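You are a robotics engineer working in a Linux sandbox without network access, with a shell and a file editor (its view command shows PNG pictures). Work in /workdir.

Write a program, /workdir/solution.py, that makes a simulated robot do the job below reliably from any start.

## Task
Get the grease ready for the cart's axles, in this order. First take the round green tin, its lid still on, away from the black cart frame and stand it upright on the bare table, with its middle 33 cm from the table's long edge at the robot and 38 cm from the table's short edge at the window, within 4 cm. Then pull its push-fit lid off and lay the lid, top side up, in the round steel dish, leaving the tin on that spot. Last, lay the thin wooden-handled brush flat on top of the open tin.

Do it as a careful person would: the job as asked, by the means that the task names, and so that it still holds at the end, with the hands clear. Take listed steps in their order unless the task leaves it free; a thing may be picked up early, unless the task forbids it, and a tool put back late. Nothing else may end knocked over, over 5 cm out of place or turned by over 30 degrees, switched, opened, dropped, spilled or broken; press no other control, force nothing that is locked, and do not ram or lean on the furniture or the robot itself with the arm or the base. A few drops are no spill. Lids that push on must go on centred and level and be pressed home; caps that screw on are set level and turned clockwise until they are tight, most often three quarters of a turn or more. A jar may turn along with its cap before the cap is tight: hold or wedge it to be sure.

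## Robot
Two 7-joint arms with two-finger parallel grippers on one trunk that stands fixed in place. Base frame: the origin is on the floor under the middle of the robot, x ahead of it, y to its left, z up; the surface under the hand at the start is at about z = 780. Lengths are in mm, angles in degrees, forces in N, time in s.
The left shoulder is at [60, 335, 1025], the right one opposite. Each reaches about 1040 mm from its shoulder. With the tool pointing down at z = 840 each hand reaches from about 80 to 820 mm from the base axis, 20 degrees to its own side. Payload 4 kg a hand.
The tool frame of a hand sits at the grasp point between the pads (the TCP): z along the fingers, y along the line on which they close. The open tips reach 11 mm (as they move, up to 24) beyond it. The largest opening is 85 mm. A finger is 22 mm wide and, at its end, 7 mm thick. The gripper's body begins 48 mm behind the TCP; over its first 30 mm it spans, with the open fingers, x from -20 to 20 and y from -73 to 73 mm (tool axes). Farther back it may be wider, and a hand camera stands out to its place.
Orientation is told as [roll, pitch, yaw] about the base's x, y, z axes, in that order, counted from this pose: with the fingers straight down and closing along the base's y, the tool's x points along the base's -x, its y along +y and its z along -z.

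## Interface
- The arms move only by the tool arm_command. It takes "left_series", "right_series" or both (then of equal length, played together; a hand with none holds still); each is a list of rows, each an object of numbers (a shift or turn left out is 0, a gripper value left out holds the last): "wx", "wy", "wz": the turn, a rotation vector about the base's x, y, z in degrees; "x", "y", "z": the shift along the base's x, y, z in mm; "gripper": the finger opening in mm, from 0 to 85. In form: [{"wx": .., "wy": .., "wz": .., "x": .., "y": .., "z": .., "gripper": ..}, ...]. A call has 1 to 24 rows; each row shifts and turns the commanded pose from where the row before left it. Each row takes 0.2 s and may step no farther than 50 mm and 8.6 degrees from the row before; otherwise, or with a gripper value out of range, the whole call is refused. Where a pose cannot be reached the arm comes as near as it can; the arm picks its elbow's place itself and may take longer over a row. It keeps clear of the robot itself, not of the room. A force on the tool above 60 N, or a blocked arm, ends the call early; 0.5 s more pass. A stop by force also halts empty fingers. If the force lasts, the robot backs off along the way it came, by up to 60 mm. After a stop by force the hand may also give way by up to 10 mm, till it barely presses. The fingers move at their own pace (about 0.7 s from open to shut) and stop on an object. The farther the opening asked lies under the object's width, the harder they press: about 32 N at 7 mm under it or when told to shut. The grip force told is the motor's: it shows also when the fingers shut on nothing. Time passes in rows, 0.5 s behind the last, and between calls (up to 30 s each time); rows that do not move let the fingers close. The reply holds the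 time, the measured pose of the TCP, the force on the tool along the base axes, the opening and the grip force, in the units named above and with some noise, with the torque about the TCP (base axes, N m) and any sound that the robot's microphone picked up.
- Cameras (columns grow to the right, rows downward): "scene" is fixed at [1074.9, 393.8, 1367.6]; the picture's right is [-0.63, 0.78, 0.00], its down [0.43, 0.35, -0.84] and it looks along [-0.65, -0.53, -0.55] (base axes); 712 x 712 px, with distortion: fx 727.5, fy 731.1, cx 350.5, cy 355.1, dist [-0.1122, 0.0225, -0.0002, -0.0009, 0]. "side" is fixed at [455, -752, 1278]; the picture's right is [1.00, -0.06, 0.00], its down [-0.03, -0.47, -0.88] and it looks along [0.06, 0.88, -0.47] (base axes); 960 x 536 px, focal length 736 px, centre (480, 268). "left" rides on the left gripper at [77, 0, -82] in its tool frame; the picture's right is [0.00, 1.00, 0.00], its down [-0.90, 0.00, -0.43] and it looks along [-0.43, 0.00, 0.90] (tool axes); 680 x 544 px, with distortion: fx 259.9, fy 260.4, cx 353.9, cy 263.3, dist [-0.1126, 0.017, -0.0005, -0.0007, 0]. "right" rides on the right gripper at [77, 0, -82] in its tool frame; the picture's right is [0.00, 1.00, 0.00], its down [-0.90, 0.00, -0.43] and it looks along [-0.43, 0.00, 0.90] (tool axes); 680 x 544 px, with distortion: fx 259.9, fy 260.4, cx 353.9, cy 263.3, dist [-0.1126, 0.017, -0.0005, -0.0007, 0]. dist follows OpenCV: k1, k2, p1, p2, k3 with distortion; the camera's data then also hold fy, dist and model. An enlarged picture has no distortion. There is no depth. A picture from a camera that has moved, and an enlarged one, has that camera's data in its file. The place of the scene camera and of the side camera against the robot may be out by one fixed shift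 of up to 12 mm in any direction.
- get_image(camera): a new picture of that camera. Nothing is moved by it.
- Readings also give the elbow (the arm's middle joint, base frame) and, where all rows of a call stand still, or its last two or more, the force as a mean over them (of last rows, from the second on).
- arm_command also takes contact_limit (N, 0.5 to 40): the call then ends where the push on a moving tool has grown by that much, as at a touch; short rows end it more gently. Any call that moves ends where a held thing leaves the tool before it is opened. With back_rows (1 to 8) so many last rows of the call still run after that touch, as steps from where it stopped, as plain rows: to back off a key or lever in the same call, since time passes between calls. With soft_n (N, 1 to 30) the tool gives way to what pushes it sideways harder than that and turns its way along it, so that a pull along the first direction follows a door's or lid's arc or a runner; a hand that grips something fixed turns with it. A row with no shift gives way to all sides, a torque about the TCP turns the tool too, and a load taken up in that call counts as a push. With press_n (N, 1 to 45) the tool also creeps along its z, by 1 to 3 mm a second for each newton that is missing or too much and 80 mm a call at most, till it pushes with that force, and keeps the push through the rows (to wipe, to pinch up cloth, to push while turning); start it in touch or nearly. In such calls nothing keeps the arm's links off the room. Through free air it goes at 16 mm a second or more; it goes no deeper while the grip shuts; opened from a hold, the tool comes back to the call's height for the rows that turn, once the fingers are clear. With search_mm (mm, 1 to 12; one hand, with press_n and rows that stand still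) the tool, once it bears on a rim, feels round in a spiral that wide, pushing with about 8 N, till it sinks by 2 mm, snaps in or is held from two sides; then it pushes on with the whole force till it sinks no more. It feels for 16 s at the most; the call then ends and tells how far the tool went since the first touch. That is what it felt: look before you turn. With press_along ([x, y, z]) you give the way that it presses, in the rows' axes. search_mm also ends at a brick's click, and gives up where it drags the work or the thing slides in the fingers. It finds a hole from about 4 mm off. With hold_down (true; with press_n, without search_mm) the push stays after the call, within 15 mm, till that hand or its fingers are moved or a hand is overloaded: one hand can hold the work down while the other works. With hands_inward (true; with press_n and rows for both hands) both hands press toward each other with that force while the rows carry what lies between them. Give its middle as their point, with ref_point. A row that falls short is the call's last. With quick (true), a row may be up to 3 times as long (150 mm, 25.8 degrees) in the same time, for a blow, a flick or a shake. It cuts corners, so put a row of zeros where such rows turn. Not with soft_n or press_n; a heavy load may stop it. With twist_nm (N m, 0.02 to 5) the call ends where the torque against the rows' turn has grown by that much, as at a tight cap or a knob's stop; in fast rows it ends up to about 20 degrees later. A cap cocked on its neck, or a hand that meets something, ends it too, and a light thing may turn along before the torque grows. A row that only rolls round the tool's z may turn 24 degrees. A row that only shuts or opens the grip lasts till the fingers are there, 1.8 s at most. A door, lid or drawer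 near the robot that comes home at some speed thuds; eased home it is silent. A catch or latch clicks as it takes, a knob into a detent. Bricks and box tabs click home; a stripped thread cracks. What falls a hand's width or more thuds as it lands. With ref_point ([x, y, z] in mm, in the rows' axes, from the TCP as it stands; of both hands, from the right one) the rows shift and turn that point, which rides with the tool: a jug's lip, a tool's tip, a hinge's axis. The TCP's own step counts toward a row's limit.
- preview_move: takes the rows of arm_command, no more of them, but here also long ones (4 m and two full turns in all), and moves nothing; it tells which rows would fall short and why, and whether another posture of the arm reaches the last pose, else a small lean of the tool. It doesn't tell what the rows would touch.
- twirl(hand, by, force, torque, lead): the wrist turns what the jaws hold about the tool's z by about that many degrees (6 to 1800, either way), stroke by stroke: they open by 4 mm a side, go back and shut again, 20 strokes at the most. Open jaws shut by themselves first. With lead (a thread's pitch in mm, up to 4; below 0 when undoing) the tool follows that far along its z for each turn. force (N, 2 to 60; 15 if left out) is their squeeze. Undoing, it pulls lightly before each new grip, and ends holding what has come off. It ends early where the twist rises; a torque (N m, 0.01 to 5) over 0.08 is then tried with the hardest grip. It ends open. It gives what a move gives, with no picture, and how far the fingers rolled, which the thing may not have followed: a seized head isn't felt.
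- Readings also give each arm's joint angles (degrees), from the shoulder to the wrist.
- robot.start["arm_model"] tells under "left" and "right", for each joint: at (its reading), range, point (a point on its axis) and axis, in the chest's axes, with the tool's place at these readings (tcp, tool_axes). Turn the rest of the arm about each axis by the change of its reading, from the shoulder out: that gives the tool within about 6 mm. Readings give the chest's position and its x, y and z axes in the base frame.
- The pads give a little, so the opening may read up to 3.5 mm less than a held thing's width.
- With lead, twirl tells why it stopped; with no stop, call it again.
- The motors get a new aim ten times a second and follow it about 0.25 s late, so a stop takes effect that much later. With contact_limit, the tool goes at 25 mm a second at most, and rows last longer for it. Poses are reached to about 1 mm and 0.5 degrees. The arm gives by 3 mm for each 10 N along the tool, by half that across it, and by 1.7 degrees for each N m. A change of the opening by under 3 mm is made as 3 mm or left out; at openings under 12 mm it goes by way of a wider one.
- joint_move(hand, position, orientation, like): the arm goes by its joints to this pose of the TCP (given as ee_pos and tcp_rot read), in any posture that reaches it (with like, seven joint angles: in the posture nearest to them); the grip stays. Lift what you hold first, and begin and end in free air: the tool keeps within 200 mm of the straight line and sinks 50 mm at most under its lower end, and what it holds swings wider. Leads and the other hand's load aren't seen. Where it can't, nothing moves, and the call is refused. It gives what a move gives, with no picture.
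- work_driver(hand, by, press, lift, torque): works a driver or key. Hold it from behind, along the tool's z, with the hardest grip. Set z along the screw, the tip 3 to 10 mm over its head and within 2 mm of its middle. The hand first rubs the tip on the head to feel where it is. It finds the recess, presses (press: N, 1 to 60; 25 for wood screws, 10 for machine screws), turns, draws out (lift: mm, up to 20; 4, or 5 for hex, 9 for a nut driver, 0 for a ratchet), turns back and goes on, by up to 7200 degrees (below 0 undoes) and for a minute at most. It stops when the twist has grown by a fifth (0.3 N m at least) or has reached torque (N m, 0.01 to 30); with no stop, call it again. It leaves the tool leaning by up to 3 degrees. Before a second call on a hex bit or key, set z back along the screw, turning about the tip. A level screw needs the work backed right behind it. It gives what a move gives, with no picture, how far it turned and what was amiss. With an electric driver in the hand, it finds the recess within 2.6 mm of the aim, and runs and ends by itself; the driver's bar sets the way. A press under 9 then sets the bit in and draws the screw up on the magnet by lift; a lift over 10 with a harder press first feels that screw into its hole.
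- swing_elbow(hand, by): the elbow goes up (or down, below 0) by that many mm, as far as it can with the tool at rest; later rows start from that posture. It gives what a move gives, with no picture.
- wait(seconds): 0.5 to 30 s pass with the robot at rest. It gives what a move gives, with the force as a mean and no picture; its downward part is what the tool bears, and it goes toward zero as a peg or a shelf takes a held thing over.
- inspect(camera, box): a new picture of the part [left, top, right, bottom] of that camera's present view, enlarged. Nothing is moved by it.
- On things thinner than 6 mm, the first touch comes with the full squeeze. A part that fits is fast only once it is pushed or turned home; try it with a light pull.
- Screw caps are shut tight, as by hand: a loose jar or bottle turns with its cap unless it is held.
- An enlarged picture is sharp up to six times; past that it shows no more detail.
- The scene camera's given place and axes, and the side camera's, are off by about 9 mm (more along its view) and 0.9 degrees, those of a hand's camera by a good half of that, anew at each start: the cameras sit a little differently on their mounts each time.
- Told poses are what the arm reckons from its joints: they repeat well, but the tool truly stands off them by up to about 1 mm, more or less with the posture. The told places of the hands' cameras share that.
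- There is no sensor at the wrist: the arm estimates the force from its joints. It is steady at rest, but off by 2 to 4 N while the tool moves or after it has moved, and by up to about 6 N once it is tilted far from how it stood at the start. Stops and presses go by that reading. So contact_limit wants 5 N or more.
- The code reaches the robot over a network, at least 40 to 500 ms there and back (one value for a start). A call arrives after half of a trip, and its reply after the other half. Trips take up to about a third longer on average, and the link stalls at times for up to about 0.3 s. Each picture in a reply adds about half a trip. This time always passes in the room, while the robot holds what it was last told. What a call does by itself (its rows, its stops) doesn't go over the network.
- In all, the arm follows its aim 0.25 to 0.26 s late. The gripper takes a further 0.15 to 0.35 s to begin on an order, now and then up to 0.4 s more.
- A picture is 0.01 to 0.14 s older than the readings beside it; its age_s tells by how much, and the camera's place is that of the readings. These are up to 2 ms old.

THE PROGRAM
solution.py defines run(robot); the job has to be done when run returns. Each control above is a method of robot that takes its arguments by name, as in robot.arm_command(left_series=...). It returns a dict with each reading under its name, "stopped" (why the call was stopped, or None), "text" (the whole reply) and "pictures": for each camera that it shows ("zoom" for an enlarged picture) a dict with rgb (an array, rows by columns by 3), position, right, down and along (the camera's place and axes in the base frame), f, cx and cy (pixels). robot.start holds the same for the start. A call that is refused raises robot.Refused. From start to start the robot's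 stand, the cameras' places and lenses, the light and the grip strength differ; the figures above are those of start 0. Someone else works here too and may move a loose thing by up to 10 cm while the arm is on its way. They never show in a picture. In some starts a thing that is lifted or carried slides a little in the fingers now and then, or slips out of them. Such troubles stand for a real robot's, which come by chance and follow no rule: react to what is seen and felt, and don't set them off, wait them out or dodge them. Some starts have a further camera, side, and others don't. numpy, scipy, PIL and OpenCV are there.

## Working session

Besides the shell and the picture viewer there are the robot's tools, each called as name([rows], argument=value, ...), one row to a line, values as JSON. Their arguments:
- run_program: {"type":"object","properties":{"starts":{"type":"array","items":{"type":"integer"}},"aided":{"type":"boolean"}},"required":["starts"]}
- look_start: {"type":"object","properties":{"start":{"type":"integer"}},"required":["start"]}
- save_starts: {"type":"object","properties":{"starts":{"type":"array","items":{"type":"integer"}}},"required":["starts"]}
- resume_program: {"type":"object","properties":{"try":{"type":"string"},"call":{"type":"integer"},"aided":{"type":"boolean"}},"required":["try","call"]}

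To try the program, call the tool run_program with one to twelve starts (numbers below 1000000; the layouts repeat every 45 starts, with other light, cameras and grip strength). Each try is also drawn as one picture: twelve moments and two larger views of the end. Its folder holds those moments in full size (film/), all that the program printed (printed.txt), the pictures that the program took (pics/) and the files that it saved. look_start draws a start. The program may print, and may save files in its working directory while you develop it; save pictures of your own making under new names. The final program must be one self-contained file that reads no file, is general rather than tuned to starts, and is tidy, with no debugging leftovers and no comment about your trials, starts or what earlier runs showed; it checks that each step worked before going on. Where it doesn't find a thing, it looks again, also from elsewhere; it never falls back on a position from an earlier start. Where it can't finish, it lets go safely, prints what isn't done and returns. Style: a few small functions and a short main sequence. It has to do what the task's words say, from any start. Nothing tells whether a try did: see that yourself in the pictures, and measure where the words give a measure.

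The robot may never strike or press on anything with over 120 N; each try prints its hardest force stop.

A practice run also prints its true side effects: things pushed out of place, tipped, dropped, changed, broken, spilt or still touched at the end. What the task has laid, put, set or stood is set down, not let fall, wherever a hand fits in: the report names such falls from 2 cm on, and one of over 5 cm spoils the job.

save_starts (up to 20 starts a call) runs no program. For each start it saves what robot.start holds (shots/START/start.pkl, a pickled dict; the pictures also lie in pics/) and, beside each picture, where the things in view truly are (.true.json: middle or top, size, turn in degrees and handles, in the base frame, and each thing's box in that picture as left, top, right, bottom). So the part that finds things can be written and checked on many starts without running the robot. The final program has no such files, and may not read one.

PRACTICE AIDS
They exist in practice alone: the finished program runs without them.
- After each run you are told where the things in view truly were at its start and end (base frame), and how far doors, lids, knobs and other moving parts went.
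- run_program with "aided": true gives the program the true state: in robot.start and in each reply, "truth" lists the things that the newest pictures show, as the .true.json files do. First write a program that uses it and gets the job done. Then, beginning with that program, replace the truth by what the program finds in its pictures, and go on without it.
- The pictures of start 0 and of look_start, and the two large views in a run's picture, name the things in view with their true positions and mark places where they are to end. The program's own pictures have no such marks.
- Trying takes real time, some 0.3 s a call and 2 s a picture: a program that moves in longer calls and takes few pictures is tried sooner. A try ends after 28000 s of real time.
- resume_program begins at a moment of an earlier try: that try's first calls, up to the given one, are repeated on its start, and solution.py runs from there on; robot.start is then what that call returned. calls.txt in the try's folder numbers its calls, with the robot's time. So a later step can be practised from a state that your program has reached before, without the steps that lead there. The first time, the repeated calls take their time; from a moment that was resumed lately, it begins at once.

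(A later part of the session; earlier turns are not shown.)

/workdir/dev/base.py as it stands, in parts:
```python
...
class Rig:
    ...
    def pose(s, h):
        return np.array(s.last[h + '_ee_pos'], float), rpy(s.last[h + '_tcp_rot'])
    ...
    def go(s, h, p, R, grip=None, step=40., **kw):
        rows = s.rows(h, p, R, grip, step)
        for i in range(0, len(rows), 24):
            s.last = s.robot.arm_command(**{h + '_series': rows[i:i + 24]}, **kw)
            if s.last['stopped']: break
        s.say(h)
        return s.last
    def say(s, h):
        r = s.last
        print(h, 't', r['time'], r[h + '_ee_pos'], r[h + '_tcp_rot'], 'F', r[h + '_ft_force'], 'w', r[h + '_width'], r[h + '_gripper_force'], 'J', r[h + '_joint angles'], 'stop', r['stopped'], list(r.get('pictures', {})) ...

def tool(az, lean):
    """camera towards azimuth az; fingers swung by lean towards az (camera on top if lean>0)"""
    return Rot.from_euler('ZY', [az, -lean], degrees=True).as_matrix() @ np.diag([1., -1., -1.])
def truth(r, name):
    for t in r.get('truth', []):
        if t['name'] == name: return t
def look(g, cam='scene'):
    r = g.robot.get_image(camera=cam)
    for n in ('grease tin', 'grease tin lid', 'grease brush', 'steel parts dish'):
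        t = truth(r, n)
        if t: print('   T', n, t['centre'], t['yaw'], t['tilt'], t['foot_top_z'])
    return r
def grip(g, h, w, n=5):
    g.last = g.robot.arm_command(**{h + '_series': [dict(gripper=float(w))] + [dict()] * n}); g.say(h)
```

run_program(starts=[0], aided=true)

```text
start 0: the program ran to its end; ended at 48 s after 34 calls; force stops 0; side effects: none; picture: runs/005_start0/film.png
truly, at the start (base frame, mm): grease tin middle [523.0, -289.0, 844.0], turned 90.0 degrees; assembly table right end top [660.0, 140.0, 780.0], turned 90.0 degrees; grease brush middle [770.0, -119.0, 792.0], turned 90.0 degrees; wheel fitting sheet middle [465.0, 135.0, 780.0], its own corners [[583.0, 1.0, 780.0], [563.0, 284.0, 780.0], [347.0, 269.0, 780.0], [367.0, -14.0, 780.0]], 100% lying open; grease tin lid middle [523.0, -289.0, 859.0], turned 90.0 degrees; lock nut middle [563.0, -218.0, 849.0], turned 90.0 degrees; steel parts dish middle [440.0, -130.0, 809.0], turned 90.0 degrees; lock nut middle [383.0, -542.0, 849.0], turned 90.0 degrees; tow handle middle [812.0, 400.0, 793.0], turned 90.0 degrees
truly, at the end (base frame, mm): grease tin middle [523.0, -289.0, 844.0], turned 90.0 degrees; assembly table right end top [660.0, 140.0, 780.0], turned 90.0 degrees; grease brush middle [770.0, -119.0, 792.0], turned 90.0 degrees; wheel fitting sheet middle [465.0, 135.0, 780.0], its own corners [[583.0, 1.0, 780.0], [563.0, 284.0, 780.0], [347.0, 269.0, 780.0], [367.0, -14.0, 780.0]], 100% lying open; rubber mallet middle [950.0, 245.0, 809.0], turned -177.0 degrees; left rear strut middle [874.0, 119.0, 785.0], turned 123.0 degrees; tow handle middle [812.0, 400.0, 793.0], turned 90.0 degrees; right rear strut middle [895.0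, 34.0, 785.0], turned -122.0 degrees; steel parts dish middle [440.0, -130.0, 809.0], turned 90.0 degrees; lock nut middle [563.0, -218.0, 849.0], turned 90.0 degrees
.7, -45.2, 76.9, 0.8, 12.2, 56.4] stop None []
right t 29.3 [661.0, 139.7, 839.9] [0.2, 50.2, -109.6] F [-2.0, -1.5, -0.5] w 85.1 0.1 J [3.5, 65.8, -45.0, 76.7, 0.8, 12.4, 56.3] stop None []
right t 32.3 [659.3, 139.7, 794.9] [0.0, 50.2, -110.1] F [-1.7, -1.4, -0.1] w 85.1 0.1 J [3.5, 70.6, -45.2, 77.2, 2.3, 8.4, 57.8] stop stopped in row 11 (right hand): the force on the tool changed by as much as was asked; the commanded pose now lies on the row's line, as far along as the tool got []
['time: 32.3', 'left_ee_pos: [399.8, 399.9, 1100.2]', 'left_tcp_rot: [0.0, 0.0, 0.0]']
right t 33.4 [659.1, 139.9, 795.0] [0.1, 50.2, -110.1] F [-2.0, -0.9, -0.7] w 85.1 0.0 J [3.5, 70.5, -45.2, 77.2, 2.3, 8.3, 57.8] stop None []
right t 34.5 [660.0, 139.8, 838.9] [-0.2, 49.8, -109.9] F [-1.4, -1.2, 0.4] w 71.1 0.1 J [3.7, 65.7, -44.9, 76.6, 1.2, 12.8, 55.5] stop None []
right t 36.3 [660.3, 139.7, 839.6] [-0.2, 50.0, -109.9] F [-1.8, -0.5, 1.0] w 71.1 0.1 J [3.6, 65.7, -45.0, 76.7, 1.2, 12.7, 55.6] stop None []
right t 39.2 [660.7, 139.6, 798.1] [-0.1, 50.2, -110.2] F [-1.7, -0.8, -0.3] w 71.1 0.0 J [3.4, 70.4, -45.3, 76.9, 2.7, 8.9, 57.3] stop stopped in row 11 (right hand): the force on the tool changed by as much as was asked; the commanded pose now lies on the row's line, as far along as the tool got []
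['time: 39.2', 'left_ee_pos: [399.7, 399.9, 1100.2]', 'left_tcp_rot: [0.0, 0.0, 0.0]']
right t 40.3 [660.6, 139.8, 798.1] [-0.1, 50.2, -110.2] F [-1.7, -0.6, -0.6] w 71.1 0.4 J [3.4, 70.4, -45.3, 76.9, 2.7, 8.9, 57.3] stop None []
right t 41.4 [659.4, 139.9, 839.5] [0.0, 49.6, -110.1] F [-0.8, 0.1, -2.1] w 12.2 0.1 J [4.0, 65.2, -44.3, 76.9, 1.4, 12.4, 54.5] stop None []
right t 43.2 [659.5, 140.1, 839.8] [0.0, 49.7, -110.2] F [-0.8, 0.0, -1.7] w 12.2 0.0 J [4.0, 65.3, -44.4, 76.9, 1.5, 12.4, 54.6] stop None []
right t 45.8 [659.8, 139.8, 803.5] [-0.1, 49.7, -110.2] F [-3.1, -2.5, 1.7] w 12.2 0.1 J [3.8, 69.3, -44.8, 76.8, 2.8, 9.7, 56.2] stop stopped in row 9 (right hand): the force on the tool changed by as much as was asked; the commanded pose now lies on the row's line, as far along as the tool got []
['time: 45.8', 'left_ee_pos: [399.7, 399.9, 1100.2]', 'left_tcp_rot: [0.0, 0.0, 0.0]']
right t 46.9 [659.7, 140.1, 803.6] [0.0, 49.7, -110.2] F [-3.0, -2.1, 1.0] w 12.2 0.0 J [3.9, 69.3, -44.7, 76.8, 2.8, 9.7, 56.1] stop None []
right t 48.4 [659.8, 140.4, 880.2] [0.4, 50.1, -109.4] F [-1.1, 1.3, 0.2] w 85.1 0.1 J [3.6, 61.7, -45.2, 76.3, 1.4, 15.8, 52.9] stop None []
```

```bash
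cd /workdir; grep -v "^\[" runs/005_start0/printed.txt | cut -c1-190 | head -40; ls runs/005_start0/pics
```

```text
left t 2.5 [399.7, 399.9, 1100.2] [-0.1, -0.1, 0.0] F [-0.4, -0.8, 0.2] w 85.1 0.1 J [-69.6, 15.3, -73.7, 90.2, 14.6, 85.5, 175.4] stop None []
right t 4.9 [522.8, -239.3, 999.1] [0.1, 0.0, -70.3] F [1.1, -1.5, 0.0] w 85.1 0.1 J [-16.7, 31.2, -45.4, 83.0, 22.5, 75.0, 79.3] stop None []
right t 7.0 [573.4, -88.6, 980.3] [0.0, 35.0, -109.6] F [-2.6, -1.5, -1.2] w 85.1 0.1 J [-21.0, 36.0, -48.4, 93.3, -2.7, 38.9, 56.0] stop None []
right t 9.0 [660.3, 140.5, 881.1] [0.2, 75.0, -110.0] F [-2.6, -1.6, -1.8] w 85.1 0.0 J [-12.6, 88.7, -74.2, 86.1, 8.8, -3.2, 78.0] stop None []
right t 10.1 [660.7, 139.6, 829.5] [0.5, 75.2, -109.3] F [-2.4, 0.0, 0.5] w 85.1 0.0 J [-12.8, 96.3, -75.4, 83.7, 13.5, -2.2, 80.9] stop None []
right t 12.0 [659.7, 140.0, 809.6] [0.2, 74.9, -109.6] F [-3.7, -0.9, 0.5] w 85.1 0.1 J [-12.7, 98.7, -75.4, 82.8, 15.0, -2.0, 81.6] stop stopped in row 6 (right hand): the force on the tool
   T grease tin [523.0, -289.0, 844.0] 90.0 0 [826.0, 862.0]
   T grease brush [770.0, -119.0, 792.0] 90.0 0 [788.0, 795.0]
   T steel parts dish [440.0, -130.0, 809.0] 90.0 0 [788.0, 830.0]
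   T grease tin [523.0, -289.0, 844.0] 90.0 0 [826.0, 862.0]
   T grease brush [770.0, -119.0, 792.0] 90.0 0 [788.0, 795.0]
   T steel parts dish [440.0, -130.0, 809.0] 90.0 0 [788.0, 830.0]
right t 13.5 [659.2, 139.8, 879.9] [-0.3, 74.8, -110.5] F [-4.2, -0.3, -1.5] w 85.1 0.1 J [-12.6, 88.6, -73.9, 86.3, 10.4, -3.3, 76.1] stop None []
right t 14.5 [661.0, 139.9, 880.0] [0.0, 65.4, -110.2] F [-2.4, 0.8, 0.1] w 85.1 0.0 J [-7.9, 76.1, -63.2, 84.1, 3.0, 0.9, 69.2] stop None []
right t 15.7 [660.1, 139.8, 830.3] [-0.4, 65.0, -110.0] F [-3.7, -2.4, 0.3] w 85.1 0.0 J [-7.9, 82.2, -63.4, 82.8, 6.2, 0.1, 71.5] stop None []
right t 18.5 [659.8, 140.3, 794.5] [-0.1, 65.2, -110.3] F [-1.9, -0.3, 1.0] w 85.1 0.1 J [-7.9, 87.0, -63.9, 82.1, 8.9, -2.0, 73.0] stop stopped in row 10 (right hand): the force on the tool
   T grease tin [523.0, -289.0, 844.0] 90.0 0 [826.0, 862.0]
   T grease brush [770.0, -119.0, 792.0] 90.0 0 [788.0, 795.0]
   T steel parts dish [440.0, -130.0, 809.0] 90.0 0 [788.0, 830.0]
   T grease tin [523.0, -289.0, 844.0] 90.0 0 [826.0, 862.0]
   T grease brush [770.0, -119.0, 792.0] 90.0 0 [788.0, 795.0]
   T steel parts dish [440.0, -130.0, 809.0] 90.0 0 [788.0, 830.0]
right t 20.1 [659.4, 139.5, 879.7] [0.3, 64.4, -109.9] F [-2.3, -0.9, -0.9] w 85.1 0.0 J [-7.4, 74.7, -61.9, 84.2, 4.0, 1.2, 66.8] stop None []
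right t 21.2 [660.8, 140.1, 879.7] [-0.1, 55.2, -109.7] F [-1.9, -1.5, 0.8] w 85.1 0.0 J [-0.6, 65.4, -50.9, 79.2, -0.4, 10.5, 59.7] stop None []
right t 22.2 [659.9, 140.3, 831.1] [0.1, 55.4, -110.0] F [-1.7, 0.3, -0.7] w 85.1 0.0 J [-0.8, 70.9, -51.3, 80.0, 1.6, 5.8, 61.9] stop None []
right t 24.9 [660.3, 140.2, 794.9] [-0.1, 54.8, -110.2] F [-2.1, -1.3, 0.3] w 85.1 0.4 J [-0.5, 74.8, -51.1, 79.1, 3.2, 4.4, 63.0] stop stopped in row 10 (right hand): the force on the tool 
   T grease tin [523.0, -289.0, 844.0] 90.0 0 [826.0, 862.0]
   T grease brush [770.0, -119.0, 792.0] 90.0 0 [788.0, 795.0]
   T steel parts dish [440.0, -130.0, 809.0] 90.0 0 [788.0, 830.0]
   T grease tin [523.0, -289.0, 844.0] 90.0 0 [826.0, 862.0]
   T grease brush [770.0, -119.0, 792.0] 90.0 0 [788.0, 795.0]
   T steel parts dish [440.0, -130.0, 809.0] 90.0 0 [788.0, 830.0]
right t 26.6 [658.8, 140.0, 879.8] [-0.3, 54.7, -110.3] F [-3.6, -0.7, -0.7] w 85.1 0.0 J [-0.2, 64.8, -50.3, 79.7, 0.4, 10.1, 57.8] stop None []
right t 27.5 [661.3, 139.1, 841.1] [0.3, 50.3, -109.5] F [-1.7, -0.9, -0.1] w 85.1 0.0 J [3.3, 65.7, -45.2, 76.9, 0.8, 12.2, 56.4] stop None []
right t 29.3 [661.0, 139.7, 839.9] [0.2, 50.2, -109.6] F [-2.0, -1.5, -0.5] w 85.1 0.1 J [3.5, 65.8, -45.0, 76.7, 0.8, 12.4, 56.3] stop None []
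right t 32.3 [659.3, 139.7, 794.9] [0.0, 50.2, -110.1] F [-1.7, -1.4, -0.1] w 85.1 0.1 J [3.5, 70.6, -45.2, 77.2, 2.3, 8.4, 57.8] stop stopped in row 11 (right hand): the force on the tool c
right t 33.4 [659.1, 139.9, 795.0] [0.1, 50.2, -110.1] F [-2.0, -0.9, -0.7] w 85.1 0.0 J [3.5, 70.5, -45.2, 77.2, 2.3, 8.3, 57.8] stop None []
right t 34.5 [660.0, 139.8, 838.9] [-0.2, 49.8, -109.9] F [-1.4, -1.2, 0.4] w 71.1 0.1 J [3.7, 65.7, -44.9, 76.6, 1.2, 12.8, 55.5] stop None []
right t 36.3 [660.3, 139.7, 839.6] [-0.2, 50.0, -109.9] F [-1.8, -0.5, 1.0] w 71.1 0.1 J [3.6, 65.7, -45.0, 76.7, 1.2, 12.7, 55.6] stop None []
right t 39.2 [660.7, 139.6, 798.1] [-0.1, 50.2, -110.2] F [-1.7, -0.8, -0.3] w 71.1 0.0 J [3.4, 70.4, -45.3, 76.9, 2.7, 8.9, 57.3] stop stopped in row 11 (right hand): the force on the tool 
000_left.json
000_left.png
000_right.json
000_right.png
000_scene.json
000_scene.png
000_side.json
000_side.png
009_side.json
009_side.png
010_scene.json
010_scene.png
016_side.json
016_side.png
017_scene.json
017_scene.png
023_side.json
023_side.png
024_scene.json
024_scene.png
```

View /workdir/runs/005_start0/film.png

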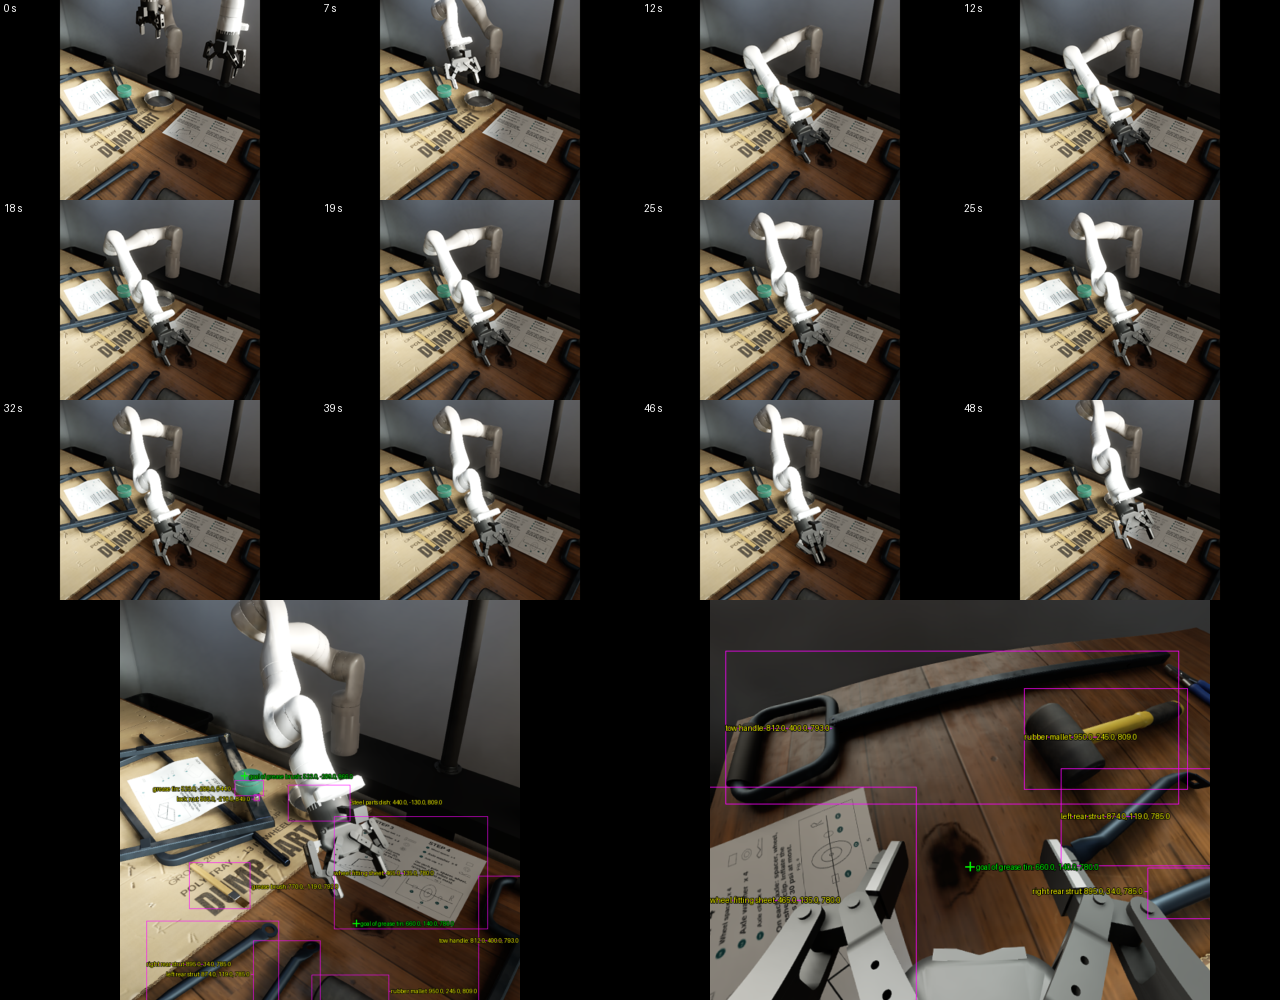

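```bash
cd /workdir; cat dev/base.py > solution.py; cat >> solution.py <<'E'

def fine(g, h, p, R, **kw):
    g.go(h, p, R, **kw)
    for i in range(2):
        if np.linalg.norm(g.pose(h)[0] - p) > 0.6: g.go(h, p, R)
def run(robot):
    g = Rig(robot)
    tin = np.array(truth(robot.start, 'grease tin lid')['centre']); goal = np.array(truth(robot.start, 'assembly table right end')['top'])
    az = 70; u = np.array([np.cos(np.radians(az)), np.sin(np.radians(az)), 0]); Z = np.array([0, 0, 1.])
    g.go('left', [520, 380, 1060], tool(100, 0))
    g.go('right', tin + 130 * Z, tool(110, 0))
    R = tool(az, 35)
    g.go('right', tin + 70 * Z, R)
    look(g, 'right')
    g.go('right', tin, R, step=10, contact_limit=8)
    grip(g, 'right', 60)
    g.go('right', tin + 60 * Z, R, step=15); look(g, 'right')
    g.go('right', goal + 90 * Z, R, step=25)
    g.go('right', goal + 45 * Z, R, step=15)
    g.go('right', goal + 25 * Z, R, step=4, contact_limit=6)
    grip(g, 'right', 85); r = look(g, 'right')
    c = np.array(truth(r, 'grease tin')['centre']); c[2] = 780
    g.go('right', c + 40 * Z - 60 * u, R, step=20)
    R = tool(az, 65)
    g.go('right', c + 40 * Z - 70 * u, R, step=20)
    fine(g, 'right', c + 17.5 * Z - 60 * u, R, step=10)
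    for xf in (0, 3, 6, 9, 12):
        r = look(g, 'right'); c = np.array(truth(r, 'grease tin')['centre']); c[2] = 780
        print('xf', xf)
        fine(g, 'right', c + 17.5 * Z + (xf - 18.7) * u, R, step=10)
        grip(g, 'right', 55); look(g, 'right')
        grip(g, 'right', 85)
    r = look(g, 'right'); c = np.array(truth(r, 'grease tin')['centre']); c[2] = 780
    fine(g, 'right', c + 17.5 * Z + (5 - 18.7) * u, R, step=10)
    grip(g, 'right', 55); r = look(g, 'right'); c = np.array(truth(r, 'grease tin')['centre']); c[2] = 780
    L = tool(az, -15)
    p = c + 4.5 * u + 42.5 * Z
    g.go('left', p - 130 * L[:, 2] + 40 * u, L)
    g.go('left', p - 50 * L[:, 2], L, step=20)
    look(g, 'left')
    r = g.go('left', p, L, step=5, contact_limit=8); print(r['text'][-400:])
    look(g, 'scene'); look(g, 'side')
    grip(g, 'left', 60); g.say('right')
    for i in range(8):
        g.last = robot.arm_command(left_series=[dict(z=4.), {}, {}]); g.say('left'); g.say('right'); print([k for k in g.last if 'sound' in k or 'heard' in k])
    look(g, 'left'); look(g, 'right'); look(g, 'scene')
E
```

```text
(no output)
```

run_program(starts=[0], aided=true)

```text
start 0: the program ran to its end; ended at 92 s after 75 calls; force stops 0; side effects: grease tin is still touched; grease lid is still touched; picture: runs/006_start0/film.png
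truly, at the start (base frame, mm): grease tin middle [523.0, -289.0, 844.0], turned 90.0 degrees; assembly table right end top [660.0, 140.0, 780.0], turned 90.0 degrees; grease brush middle [770.0, -119.0, 792.0], turned 90.0 degrees; wheel fitting sheet middle [465.0, 135.0, 780.0], its own corners [[583.0, 1.0, 780.0], [563.0, 284.0, 780.0], [347.0, 269.0, 780.0], [367.0, -14.0, 780.0]], 100% lying open; grease tin lid middle [523.0, -289.0, 859.0], turned 90.0 degrees; lock nut middle [563.0, -218.0, 849.0], turned 90.0 degrees; steel parts dish middle [440.0, -130.0, 809.0], turned 90.0 degrees; lock nut middle [383.0, -542.0, 849.0], turned 90.0 degrees; tow handle middle [812.0, 400.0, 793.0], turned 90.0 degrees
truly, at the end (base frame, mm): grease tin middle [665.0, 143.0, 799.0], turned 90.0 degrees; assembly table right end top [660.0, 140.0, 780.0], turned 90.0 degrees; grease brush middle [770.0, -119.0, 792.0], turned 90.0 degrees; grease tin lid middle [666.0, 143.0, 813.0], turned 91.0 degrees; wheel fitting sheet middle [465.0, 135.0, 780.0], its own corners [[583.0, 1.0, 780.0], [563.0, 284.0, 780.0], [347.0, 269.0, 780.0], [367.0, -14.0, 780.0]], 100% lying open; left rear strut middle [874.0, 119.0, 785.0], turned 123.0 degrees; rubber mallet middle [950.0, 245.0, 809.0], turned -177.0 degrees; right rear strut middle [895.0, 34.0, 785.0], turned -122.0 degrees; tow handle middle [812.0, 400.0, 793.0], turned 90.0 degrees; steel parts dish middle [440.0, -130.0, 809.0], turned 90.0 degrees; lock nut middle [563.0, -218.0, 849.0], turned 90.0 degrees
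, -2.1, -58.7] F [0.5, 0.9, -1.8] w 60.4 0.0 J [-31.7, 66.6, -119.4, 83.2, 67.5, 117.6, 175.1] stop None []
right t 85.1 [659.6, 129.6, 797.3] [0.5, 65.1, -109.6] F [-3.7, -1.5, 1.5] w 69.9 31.5 J [-9.2, 86.4, -63.8, 83.2, 10.8, -1.6, 71.5] stop None []
[]
left t 86.0 [502.5, 291.5, 1048.5] [0.3, -2.1, -58.7] F [0.5, 1.1, -1.8] w 60.4 0.1 J [-31.7, 66.6, -119.4, 83.2, 67.5, 117.6, 175.1] stop None []
right t 86.0 [659.6, 129.6, 797.3] [0.5, 65.0, -109.6] F [-3.6, -1.5, 1.5] w 69.9 32.0 J [-9.2, 86.4, -63.8, 83.2, 10.8, -1.6, 71.5] stop None []
[]
left t 87.2 [502.0, 291.0, 1051.9] [0.3, -2.1, -58.7] F [0.6, 0.4, -1.3] w 60.4 0.1 J [-31.6, 66.2, -119.5, 82.8, 67.2, 117.8, 175.1] stop None []
right t 87.2 [659.6, 129.6, 797.3] [0.5, 65.1, -109.6] F [-3.4, -1.4, 1.6] w 69.9 31.6 J [-9.2, 86.4, -63.8, 83.2, 10.8, -1.6, 71.5] stop None []
[]
left t 88.6 [501.4, 290.7, 1055.5] [0.3, -2.1, -58.7] F [0.3, 0.7, -1.4] w 60.4 0.0 J [-31.5, 65.8, -119.6, 82.4, 67.0, 118.0, 175.2] stop None []
right t 88.6 [659.6, 129.6, 797.3] [0.5, 65.1, -109.6] F [-3.4, -1.5, 1.5] w 69.9 32.3 J [-9.2, 86.4, -63.8, 83.2, 10.8, -1.6, 71.5] stop None []
[]
left t 89.5 [501.3, 290.7, 1055.5] [0.3, -2.1, -58.7] F [0.2, 0.8, -1.5] w 60.4 0.0 J [-31.5, 65.8, -119.6, 82.4, 67.0, 118.0, 175.2] stop None []
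right t 89.5 [659.6, 129.6, 797.3] [0.5, 65.1, -109.6] F [-3.6, -1.4, 1.5] w 69.9 31.7 J [-9.2, 86.4, -63.8, 83.2, 10.8, -1.6, 71.5] stop None []
[]
left t 90.7 [500.6, 290.3, 1059.5] [0.3, -2.1, -58.7] F [-0.1, 0.8, -1.5] w 60.4 0.1 J [-31.4, 65.4, -119.7, 81.9, 66.7, 118.2, 175.3] stop None []
right t 90.7 [659.6, 129.6, 797.3] [0.5, 65.1, -109.6] F [-3.6, -1.6, 1.6] w 69.9 32.2 J [-9.2, 86.4, -63.8, 83.2, 10.8, -1.6, 71.5] stop None []
[]
   T grease tin [665.0, 143.0, 799.0] 90.0 1 [780.0, 818.0]
   T grease tin lid [666.0, 143.0, 813.0] 91.0 1 [808.0, 819.0]
   T grease brush [770.0, -119.0, 792.0] 90.0 0 [788.0, 795.0]
   T steel parts dish [440.0, -130.0, 809.0] 90.0 0 [788.0, 830.0]
   T grease tin [665.0, 143.0, 799.0] 90.0 1 [780.0, 818.0]
   T grease tin lid [666.0, 143.0, 813.0] 91.0 1 [808.0, 819.0]
   T grease brush [770.0, -119.0, 792.0] 90.0 0 [788.0, 795.0]
   T steel parts dish [440.0, -130.0, 809.0] 90.0 0 [788.0, 830.0]
   T grease tin [665.0, 143.0, 799.0] 90.0 1 [780.0, 818.0]
   T grease tin lid [666.0, 143.0, 813.0] 91.0 1 [808.0, 819.0]
   T grease brush [770.0, -119.0, 792.0] 90.0 0 [788.0, 795.0]
   T steel parts dish [440.0, -130.0, 809.0] 90.0 0 [788.0, 830.0]
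```

```bash
cd /workdir; grep -v "^\[\|brush\|dish" runs/006_start0/printed.txt | cut -c1-200 | head -90
```

```text
left t 2.6 [494.6, 311.2, 1059.8] [0.0, -0.3, -55.8] F [-0.3, 0.5, 0.8] w 85.1 0.1 J [-34.5, 63.4, -116.9, 81.9, 64.2, 117.3, 175.5] stop None []
right t 5.0 [522.9, -289.4, 988.4] [0.0, 0.0, -70.1] F [0.8, -0.9, 1.3] w 85.1 0.1 J [-23.5, 31.0, -45.7, 85.7, 22.7, 72.9, 85.1] stop None []
right t 7.2 [522.7, -287.9, 929.5] [0.3, 34.9, -109.6] F [-2.4, -0.8, -1.0] w 85.1 0.1 J [-51.6, 38.3, -52.6, 105.0, -6.8, 41.3, 83.0] stop None []
   T grease tin [523.0, -289.0, 844.0] 90.0 0 [826.0, 862.0]
   T grease tin lid [523.0, -289.0, 859.0] 90.0 0 [854.0, 863.0]
right t 10.9 [523.1, -288.5, 859.1] [-0.2, 35.2, -110.0] F [-2.1, -0.6, -1.5] w 85.1 0.2 J [-48.9, 46.2, -48.8, 108.6, -3.7, 31.8, 85.3] stop None []
right t 13.1 [522.8, -288.4, 859.2] [-0.3, 35.2, -110.3] F [-2.8, -1.0, 0.3] w 74.5 32.3 J [-49.0, 46.1, -48.8, 108.8, -3.8, 31.6, 85.1] stop None []
right t 14.8 [523.1, -289.7, 918.4] [0.2, 34.9, -110.0] F [-2.0, 1.0, -2.5] w 74.5 32.5 J [-51.4, 39.6, -52.2, 105.7, -6.0, 39.8, 83.0] stop None []
   T grease tin [524.0, -291.0, 903.0] 90.0 1 [885.0, 922.0]
   T grease tin lid [524.0, -291.0, 918.0] 90.0 1 [913.0, 923.0]
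right t 19.6 [659.8, 140.4, 870.6] [-0.1, 34.8, -110.0] F [-2.0, -1.6, -1.1] w 74.5 31.3 J [17.8, 57.2, -26.4, 62.9, -1.4, 35.8, 43.4] stop None []
right t 21.0 [660.8, 139.1, 824.9] [0.1, 35.2, -109.9] F [-2.3, -1.3, -0.5] w 74.5 31.8 J [17.2, 60.8, -26.9, 65.0, -1.0, 30.4, 45.3] stop None []
right t 23.1 [660.0, 140.7, 812.6] [-0.2, 35.2, -110.1] F [-0.6, -0.5, -0.8] w 74.5 31.9 J [17.2, 62.1, -27.1, 65.1, -0.9, 29.4, 45.7] stop stopped in row 5 (right hand): the force on the tool changed
right t 25.1 [660.0, 140.7, 812.6] [-0.2, 35.2, -110.1] F [-0.8, -1.0, -0.6] w 85.1 0.0 J [17.2, 62.0, -27.1, 65.1, -0.9, 29.4, 45.7] stop None []
   T grease tin [660.0, 140.0, 798.0] 90.0 0 [780.0, 816.0]
   T grease tin lid [660.0, 140.0, 813.0] 90.0 0 [808.0, 817.0]
right t 26.7 [638.7, 82.9, 819.5] [-0.3, 35.0, -110.2] F [-2.6, -0.7, -0.5] w 85.1 0.0 J [9.8, 57.4, -30.3, 76.9, -1.0, 24.9, 49.0] stop None []
right t 28.3 [636.4, 73.7, 820.0] [0.9, 64.8, -109.3] F [-2.3, 0.1, -1.6] w 85.1 0.0 J [-17.2, 82.7, -64.1, 93.1, 9.7, -2.9, 72.8] stop None []
right t 29.6 [639.8, 84.3, 796.9] [-0.1, 65.1, -110.3] F [-2.7, -1.6, -2.0] w 85.1 0.1 J [-15.9, 86.3, -64.3, 90.8, 11.1, -3.1, 73.7] stop None []
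right t 30.4 [639.3, 83.2, 798.0] [0.0, 65.1, -109.7] F [-2.7, -1.5, -0.7] w 85.1 0.2 J [-16.1, 86.2, -64.4, 90.6, 11.3, -2.3, 73.8] stop None []
right t 31.4 [639.4, 83.5, 797.0] [-0.3, 65.1, -110.4] F [-3.8, -0.9, -1.2] w 85.1 0.1 J [-16.0, 86.3, -64.3, 90.8, 11.2, -3.0, 73.6] stop None []
   T grease tin [660.0, 140.0, 798.0] 90.0 0 [780.0, 816.0]
   T grease tin lid [660.0, 140.0, 813.0] 90.0 0 [808.0, 817.0]
xf 0
right t 33.4 [654.1, 122.9, 797.7] [-0.1, 65.0, -110.2] F [-4.3, -0.6, 0.6] w 85.1 0.1 J [-10.2, 86.2, -63.8, 84.9, 10.2, -2.3, 72.0] stop None []
right t 34.3 [652.8, 122.5, 797.8] [-0.1, 65.1, -109.8] F [-3.6, -0.8, 1.0] w 85.1 0.0 J [-10.5, 86.4, -64.1, 84.8, 10.5, -1.5, 72.2] stop None []
right t 35.1 [654.0, 122.1, 797.5] [0.8, 64.8, -109.4] F [-3.5, 0.1, 0.4] w 85.1 0.1 J [-10.2, 85.9, -63.5, 85.1, 10.3, -2.5, 71.9] stop None []
right t 37.6 [654.3, 122.1, 798.2] [0.3, 64.4, -109.9] F [-2.5, -0.7, 1.9] w 69.2 31.9 J [-9.9, 85.3, -63.1, 84.9, 9.8, -2.2, 71.5] stop None []
   T grease tin [662.0, 140.0, 798.0] 89.0 0 [780.0, 816.0]
   T grease tin lid [662.0, 140.0, 813.0] 89.0 0 [808.0, 817.0]
right t 40.1 [653.6, 122.2, 797.3] [0.3, 64.4, -109.9] F [-1.5, 0.3, 0.1] w 85.1 0.1 J [-10.0, 85.4, -63.1, 85.0, 9.9, -2.3, 71.6] stop None []
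   T grease tin [662.0, 140.0, 798.0] 89.0 0 [780.0, 816.0]
   T grease tin lid [662.0, 140.0, 813.0] 89.0 0 [808.0, 817.0]
xf 3
right t 41.3 [656.7, 124.5, 797.6] [-0.1, 65.1, -109.8] F [-1.5, -0.2, -0.6] w 85.1 0.1 J [-10.1, 86.6, -64.2, 83.8, 10.6, -1.0, 72.1] stop None []
right t 42.1 [656.7, 125.8, 797.8] [-0.2, 65.2, -110.4] F [-2.7, -0.8, 0.5] w 85.1 0.0 J [-9.9, 86.4, -64.0, 84.1, 10.4, -2.0, 71.8] stop None []
right t 43.0 [656.4, 125.1, 796.9] [-0.1, 65.2, -110.3] F [-2.2, -0.3, 0.6] w 85.1 0.0 J [-10.0, 86.5, -64.0, 84.3, 10.5, -2.1, 71.9] stop None []
right t 45.4 [656.6, 124.9, 796.9] [-0.1, 65.2, -109.8] F [-1.8, -0.4, 0.3] w 69.5 32.0 J [-10.1, 86.7, -64.2, 83.9, 10.8, -1.2, 72.1] stop None []
   T grease tin [663.0, 140.0, 798.0] 89.0 0 [780.0, 816.0]
   T grease tin lid [663.0, 140.0, 813.0] 89.0 0 [808.0, 817.0]
right t 48.1 [656.6, 124.9, 797.0] [-0.1, 65.2, -109.8] F [-2.2, -0.1, 0.1] w 84.7 0.2 J [-10.1, 86.7, -64.2, 83.9, 10.8, -1.2, 72.1] stop None []
   T grease tin [662.0, 140.0, 798.0] 89.0 0 [780.0, 816.0]
   T grease tin lid [662.0, 140.0, 813.0] 89.0 0 [808.0, 817.0]
xf 6
right t 49.2 [658.4, 128.1, 797.8] [0.9, 64.9, -109.4] F [-1.4, 0.2, -0.4] w 84.7 0.0 J [-9.3, 86.0, -63.5, 83.8, 10.4, -2.2, 71.7] stop None []
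right t 50.0 [657.2, 128.1, 798.1] [-0.7, 64.8, -110.8] F [-1.2, 0.4, -0.6] w 84.7 0.1 J [-9.3, 85.9, -63.5, 83.7, 10.0, -1.7, 71.3] stop None []
right t 50.9 [657.6, 128.0, 796.6] [-0.2, 65.2, -109.9] F [-1.1, 0.5, -0.1] w 84.7 0.0 J [-9.7, 86.8, -64.2, 83.4, 10.7, -1.1, 72.0] stop None []
right t 53.1 [657.3, 128.0, 797.0] [-0.1, 65.3, -109.8] F [-1.3, -0.1, 1.2] w 69.5 32.1 J [-9.7, 86.9, -64.3, 83.4, 10.8, -1.2, 72.0] stop None []
   T grease tin [663.0, 141.0, 798.0] 89.0 1 [780.0, 817.0]
   T grease tin lid [663.0, 141.0, 813.0] 89.0 1 [808.0, 818.0]
right t 55.6 [657.8, 128.2, 797.0] [-0.1, 65.3, -109.8] F [-0.8, -0.3, 0.1] w 85.1 0.0 J [-9.7, 86.9, -64.3, 83.3, 10.8, -1.1, 72.0] stop None []
   T grease tin [663.0, 141.0, 798.0] 89.0 0 [780.0, 816.0]
   T grease tin lid [663.0, 141.0, 813.0] 89.0 0 [808.0, 817.0]
xf 9
right t 56.7 [659.8, 132.5, 797.0] [0.4, 64.6, -109.9] F [-1.6, -0.9, -1.2] w 85.1 0.0 J [-8.5, 85.8, -63.1, 82.9, 10.0, -1.7, 71.1] stop None []
right t 57.5 [659.6, 131.6, 797.3] [-0.1, 65.3, -109.8] F [-3.0, -2.0, -1.1] w 85.1 0.1 J [-9.2, 86.8, -64.3, 82.6, 10.8, -0.8, 71.8] stop None []
right t 59.7 [659.3, 131.5, 797.6] [-0.1, 65.3, -109.8] F [-3.5, -2.5, -0.9] w 73.3 32.2 J [-9.2, 86.8, -64.3, 82.7, 10.8, -0.9, 71.8] stop None []
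   T grease tin [663.0, 141.0, 798.0] 89.0 0 [780.0, 816.0]
   T grease tin lid [663.0, 141.0, 813.0] 89.0 0 [808.0, 817.0]
right t 62.4 [659.4, 131.4, 797.8] [-0.1, 65.2, -109.8] F [-2.8, -1.8, -1.1] w 84.7 0.1 J [-9.2, 86.7, -64.2, 82.7, 10.7, -0.9, 71.7] stop None []
   T grease tin [664.0, 142.0, 798.0] 90.0 0 [780.0, 816.0]
   T grease tin lid [664.0, 142.0, 813.0] 90.0 0 [808.0, 817.0]
xf 12
right t 63.5 [661.6, 135.4, 797.5] [-0.1, 65.2, -110.3] F [-3.4, -1.1, -0.1] w 84.7 0.1 J [-8.4, 86.5, -63.9, 82.3, 10.4, -1.5, 71.3] stop None []
right t 65.7 [661.6, 135.3, 797.9] [-0.3, 65.2, -110.5] F [-3.2, -1.4, 0.4] w 73.7 31.7 J [-8.5, 86.6, -64.0, 82.3, 10.4, -1.4, 71.3] stop None []
   T grease tin [664.0, 142.0, 798.0] 90.0 0 [780.0, 816.0]
   T grease tin lid [664.0, 142.0, 813.0] 90.0 0 [808.0, 817.0]
right t 68.2 [662.0, 135.7, 797.2] [-0.3, 65.2, -110.5] F [-2.7, -0.8, 0.0] w 85.1 0.0 J [-8.4, 86.7, -64.0, 82.2, 10.5, -1.4, 71.3] stop None []
   T grease tin [664.0, 142.0, 798.0] 90.0 0 [780.0, 816.0]
   T grease tin lid [664.0, 142.0, 813.0] 90.0 0 [808.0, 817.0]
right t 69.4 [658.6, 129.3, 797.4] [-0.1, 64.7, -109.9] F [-2.9, -1.4, 1.2] w 85.1 0.1 J [-9.2, 86.1, -63.7, 83.0, 10.6, -0.9, 71.3] stop None []
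right t 70.2 [659.8, 129.3, 797.6] [0.5, 65.0, -109.7] F [-4.1, -1.4, 1.0] w 85.1 0.1 J [-9.2, 86.3, -63.8, 83.2, 10.7, -1.6, 71.4] stop None []
right t 72.6 [659.5, 129.5, 797.3] [0.5, 65.1, -109.6] F [-3.8, -1.8, 1.4] w 69.9 32.2 J [-9.2, 86.4, -63.8, 83.2, 10.8, -1.6, 71.5] stop None []
   T grease tin [665.0, 142.0, 799.0] 90.0 1 [780.0, 818.0]
   T grease tin lid [666.0, 143.0, 813.0] 91.0 1 [808.0, 819.0]
left t 73.8 [495.3, 308.9, 1058.0] [0.1, -0.1, -56.2] F [-0.6, 1.1, 1.0] w 85.1 0.0 J [-34.1, 63.3, -116.4, 81.8, 64.2, 117.1, 175.8] stop None []
left t 74.6 [496.6, 305.6, 1054.7] [0.1, -0.6, -56.8] F [-0.4, 0.8, 0.4] w 85.1 0.0 J [-33.6, 64.5, -117.6, 82.4, 65.3, 117.5, 175.3] stop None []
   T grease tin [665.0, 143.0, 799.0] 90.0 1 [780.0, 818.0]
   T grease tin lid [666.0, 143.0, 813.0] 91.0 1 [808.0, 819.0]
left t 78.2 [504.1, 292.5, 1037.5] [0.3, -1.6, -59.3] F [0.5, 0.8, 0.0] w 85.1 0.0 J [-31.6, 67.8, -119.0, 84.2, 68.3, 117.4, 175.3] stop None []
rot: [0.5, 65.1, -109.6]
right_ft_force: [-3.7, -1.5, 1.5]
right_moment: [0.04, -0.09, -0.27]
right_width: 69.9
right_gripper_force: 31.4
right_joint angles: [-9.2, 86.4, -63.8, 83.2, 10.8, -1.6, 71.5]
right_elbow: [473.0, -406.0, 1057.0]
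left joints allow a turn about the tool's z of: [0.0, -360.0]
chest position: [-0.2, 0.0, 1024.7]
chest axes: [[1.0, 0.0, 0.0], [0.0, 1.0, 0.0], [0.0, 0.0, 1.0]]
```

```bash
cd /workdir; cat > dev/base.py <<'E'
import numpy as np, cv2, pickle
from scipy.spatial.transform import Rotation as Rot

DOWN = np.diag([-1.0, 1.0, -1.0]); Z = np.array([0, 0, 1.])
def rpy(r): return Rot.from_euler('xyz', r, degrees=True).as_matrix() @ DOWN
def tool(az, lean):
    return Rot.from_euler('ZY', [az, -lean], degrees=True).as_matrix() @ np.diag([1., -1., -1.])
def hd(az): return np.array([np.cos(np.radians(az)), np.sin(np.radians(az)), 0])

class Rig:
    def __init__(s, robot):
        s.robot = robot; s.last = robot.start
        s.cmd = {h: s.pose(h) for h in ('left', 'right')}
        s.ang = {}
        for h in s.cmd:
            R = s.cmd[h][1]
            az = np.degrees(np.arctan2(R[0, 1], -R[1, 1]))
            az = (az - 140) % 360 + 140 if h == 'left' else (az + 140) % 360 - 140
            s.ang[h] = np.array([az, np.degrees(np.arctan2(R[:, 2] @ hd(az), -R[2, 2]))])
    def pose(s, h):
        return np.array(s.last[h + '_ee_pos'], float), rpy(s.last[h + '_tcp_rot'])
    def go(s, h, p, az=None, lean=None, grip=None, step=40., quiet=False, **kw):
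        p0, R0 = s.cmd[h]; a0 = s.ang[h]
        a1 = np.array([a0[0] if az is None else az, a0[1] if lean is None else lean], float)
        p = np.array(p, float)
        n = max(1, int(np.ceil(max(np.linalg.norm(p - p0) / step, np.linalg.norm(a1 - a0) / 7.5))))
        rows = []; pp, RR = p0, R0
        for i in range(1, n + 1):
            q = p0 + (p - p0) * i / n; R = tool(*(a0 + (a1 - a0) * i / n))
            row = dict(zip(('x', 'y', 'z', 'wx', 'wy', 'wz'), map(float, np.r_[q - pp, Rot.from_matrix(R @ RR.T).as_rotvec(degrees=True)])))
            if grip is not None: row['gripper'] = float(grip)
            rows.append(row); pp, RR = q, R
        s.cmd[h] = (pp, RR); s.ang[h] = a1
        for i in range(0, len(rows), 24):
            s.last = s.robot.arm_command(**{h + '_series': rows[i:i + 24]}, **kw)
            if s.last['stopped']:
                s.cmd[h] = (s.pose(h)[0], RR); break
        if not quiet: s.say(h, p)
        return s.last
    def say(s, h, p=None):
        r = s.last
        print(h, 't', r['time'], r[h + '_ee_pos'], '' if p is None else np.round(r[h + '_ee_pos'] - p, 1), r[h + '_tcp_rot'], 'F', r[h + '_ft_force'], 'w', r[h + '_width'], r[h + '_gripper_force'], 'J', [round(j) for j in r[h + '_joint angles']], r['stopped'] or '', [l for l in r['text'].split('\n') if not l.startswith(('left', 'right', 'chest', 'time'))] or '')
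def truth(r, name):
    for t in r.get('truth', []):
        if t['name'] == name: return t
def look(g, cam='scene', names=('grease tin', 'grease tin lid')):
    r = g.robot.get_image(camera=cam)
    for n in names:
        t = truth(r, n)
        if t: print('   T', n, t['centre'], t['yaw'], t['tilt'], t['foot_top_z'])
    return r
def grip(g, h, w, n=2):
    g.last = g.robot.arm_command(**{h + '_series': [dict(gripper=float(w))] + [dict()] * n}); g.say(h)
E
cat dev/base.py > solution.py; cat >> solution.py <<'E'

def run(robot):
    g = Rig(robot)
    tin = np.array(truth(robot.start, 'grease tin lid')['centre']); goal = np.array(truth(robot.start, 'assembly table right end')['top'])
    dish = np.array(truth(robot.start, 'steel parts dish')['centre'])
    az = 70; u = hd(az)
    g.go('left', [560, 380, 1020], 430, -15)
    g.go('right', tin + 130 * Z, 110, 0)
    g.go('right', tin + 70 * Z, az, 35)
    g.go('right', tin, step=10, contact_limit=8)
    grip(g, 'right', 60)
    g.go('right', tin + 60 * Z, step=15)
    g.go('right', goal + 90 * Z, step=25)
    g.go('right', goal + 45 * Z, step=15)
    g.go('right', goal + 25 * Z, step=4, contact_limit=6)
    grip(g, 'right', 85); r = look(g, 'right')
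    c = np.array(truth(r, 'grease tin')['centre']); c[2] = 780
    g.go('right', c + 40 * Z - 60 * u, step=20)
    g.go('right', c + 40 * Z - 70 * u, az, 65, step=20)
    g.go('right', c + 17.5 * Z - 60 * u, step=10)
    g.go('right', c + 17.5 * Z + (3 - 18.7) * u, step=10)
    grip(g, 'right', 55); r = look(g, 'right'); c = np.array(truth(r, 'grease tin')['centre']); c[2] = 780
    L = tool(az, -15)
    p = c + 4.5 * u + 42.5 * Z
    g.go('left', p - 110 * L[:, 2] + 40 * u)
    g.go('left', p - 50 * L[:, 2], step=20)
    look(g, 'left')
    r = g.go('left', p, step=5, contact_limit=8)
    look(g, 'scene'); look(g, 'side')
    grip(g, 'left', 60); g.say('right')
    for i in range(8):
        g.go('left', g.cmd['left'][0] + 4 * Z); g.say('right')
    look(g, 'left'); look(g, 'right'); look(g, 'scene')
    g.go('left', g.cmd['left'][0] + 40 * Z + 80 * u)
    grip(g, 'right', 85); look(g, 'right')
    g.go('right', c + 20 * Z - 70 * u, step=15)
    g.go('right', c + 120 * Z - 100 * u)
    g.go('right', [560, -330, 1000], 70, 20)
    look(g, 'left')
    g.go('left', [dish[0], dish[1], 890] + 4.5 * u, step=25); look(g, 'left')
    g.go('left', [dish[0], dish[1], 850] + 4.5 * u, step=15)
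    g.go('left', [dish[0], dish[1], 795] + 4.5 * u, step=4, contact_limit=6); look(g, 'left', ('grease tin lid', 'steel parts dish'))
    grip(g, 'left', 85); look(g, 'left', ('grease tin lid', 'steel parts dish'))
    g.go('left', [dish[0], dish[1], 900] + 4.5 * u, step=15); look(g, 'left', ('grease tin lid', 'steel parts dish'))
E
```

```text
(no output)
```

run_program(starts=[0], aided=true)

```text
start 0: the program ran to its end; ended at 77 s after 52 calls; force stops 0; side effects: none; picture: runs/007_start0/film.png
truly, at the start (base frame, mm): grease tin middle [523.0, -289.0, 844.0], turned 90.0 degrees; assembly table right end top [660.0, 140.0, 780.0], turned 90.0 degrees; grease brush middle [770.0, -119.0, 792.0], turned 90.0 degrees; wheel fitting sheet middle [465.0, 135.0, 780.0], its own corners [[583.0, 1.0, 780.0], [563.0, 284.0, 780.0], [347.0, 269.0, 780.0], [367.0, -14.0, 780.0]], 100% lying open; grease tin lid middle [523.0, -289.0, 859.0], turned 90.0 degrees; lock nut middle [563.0, -218.0, 849.0], turned 90.0 degrees; steel parts dish middle [440.0, -130.0, 809.0], turned 90.0 degrees; lock nut middle [383.0, -542.0, 849.0], turned 90.0 degrees; tow handle middle [812.0, 400.0, 793.0], turned 90.0 degrees
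truly, at the end (base frame, mm): grease tin middle [661.0, 141.0, 798.0], turned 88.0 degrees; assembly table right end top [660.0, 140.0, 780.0], turned 90.0 degrees; grease brush middle [770.0, -119.0, 792.0], turned 90.0 degrees; grease tin lid middle [440.0, -129.0, 807.0], turned 87.0 degrees; steel parts dish middle [440.0, -130.0, 809.0], turned 90.0 degrees; lock nut middle [563.0, -218.0, 849.0], turned 90.0 degrees; instruction leaflet middle [616.0, -468.0, 797.0], its own corners [[681.0, -634.0, 790.0], [757.0, -361.0, 788.0], [551.0, -302.0, 806.0], [475.0, -576.0, 801.0]], 100% lying open; rear axle assembly middle [668.0, -471.0, 798.0], turned 80.0 degrees; wheel fitting sheet middle [465.0, 135.0, 780.0], its own corners [[583.0, 1.0, 780.0], [563.0, 284.0, 780.0], [347.0, 269.0, 780.0], [367.0, -14.0, 780.0]], 100% lying open; lock nut middle [383.0, -542.0, 849.0], turned 90.0 degrees; cart chassis middle [773.0, -549.0, 857.0], turned 90.0 degrees; flattened carton middle [718.0, -665.0, 784.0], turned 90.0 degrees
 T grease tin lid [662.0, 141.0, 844.0] 88.0 1 [838.0, 850.0]
left t 56.6 [690.7, 221.9, 894.9] [0.8 1.5 0.4] [-0.1, -15.2, -110.2] F [0.0, -0.2, -0.5] w 74.1 31.5 J [6, 57, 11, 45, -24, 85, -66]  
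right t 58.4 [654.8, 125.3, 797.2]  [-0.3, 65.0, -110.2] F [-2.6, 0.2, 1.3] w 85.1 0.0 J [-10, 86, -64, 84, 10, -2, 73]  
   T grease tin [661.0, 141.0, 798.0] 88.0 0 [780.0, 816.0]
   T grease tin lid [689.0, 216.0, 884.0] 88.0 1 [878.0, 889.0]
right t 60.1 [635.8, 75.8, 800.1] [-1.3  0.6  0.1] [-0.1, 65.0, -110.0] F [-1.1, -1.1, 0.7] w 85.1 0.1 J [-17, 86, -64, 92, 12, -3, 74]  
right t 61.3 [625.9, 46.8, 899.7] [-0.9 -0.2 -0.3] [-0.3, 64.8, -110.2] F [-1.3, -1.1, 0.9] w 85.1 0.1 J [-22, 72, -66, 98, 7, 1, 68]  
right t 64.0 [558.7, -329.6, 1000.2] [-1.3  0.4  0.2] [0.0, 20.3, -110.1] F [-1.7, -0.2, -0.2] w 85.1 0.1 J [-44, 35, -53, 85, 9, 64, 65]  
   T grease tin [661.0, 141.0, 798.0] 88.0 0 [780.0, 816.0]
   T grease tin lid [689.0, 216.0, 884.0] 88.0 1 [878.0, 890.0]
left t 68.5 [442.6, -122.6, 891.3] [1.1 3.2 1.3] [-0.1, -14.9, -110.1] F [-0.8, 1.1, 0.1] w 74.1 31.6 J [48, 42, 10, 77, -24, 59, -99]  
   T grease tin [661.0, 141.0, 798.0] 88.0 0 [780.0, 816.0]
   T grease tin lid [440.0, -129.0, 881.0] 88.0 1 [875.0, 887.0]
left t 69.9 [442.4, -123.3, 851.3] [0.9 2.5 1.3] [-0.1, -15.1, -110.1] F [-0.4, -0.9, 0.2] w 74.1 31.7 J [47, 45, 9, 79, -26, 54, -96]  
left t 72.7 [442.3, -123.5, 819.9] [ 0.8  2.3 24.9] [-0.1, -15.1, -110.1] F [-0.3, 1.4, 1.2] w 74.1 31.7 J [47, 47, 8, 81, -26, 50, -95] stopped in row 10 (left hand): the force on the tool changed by as much as was asked; the commanded pose now lies on the row's line, as far along as the tool got ["stopped in row 10 (left hand): the force on the tool changed by as much as was asked; the commanded pose now lies on the row's line, as far along as the tool got"]
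   T grease tin lid [440.0, -129.0, 809.0] 88.0 1 [803.0, 815.0]
   T steel parts dish [440.0, -130.0, 809.0] 90.0 0 [788.0, 830.0]
left t 74.6 [442.4, -123.6, 819.8]  [-0.1, -15.1, -110.1] F [0.0, 1.3, 1.0] w 85.1 0.1 J [47, 47, 8, 81, -26, 50, -95]  
   T grease tin lid [440.0, -129.0, 807.0] 87.0 0 [802.0, 811.0]
   T steel parts dish [440.0, -130.0, 809.0] 90.0 0 [788.0, 830.0]
left t 76.6 [441.8, -125.6, 900.1] [0.3 0.2 0.1] [-0.1, -15.0, -110.1] F [-1.3, 0.5, -1.8] w 85.1 0.1 J [48, 41, 10, 76, -24, 60, -99]  
   T grease tin lid [440.0, -129.0, 807.0] 87.0 0 [802.0, 811.0]
   T steel parts dish [440.0, -130.0, 809.0] 90.0 0 [788.0, 830.0]
```

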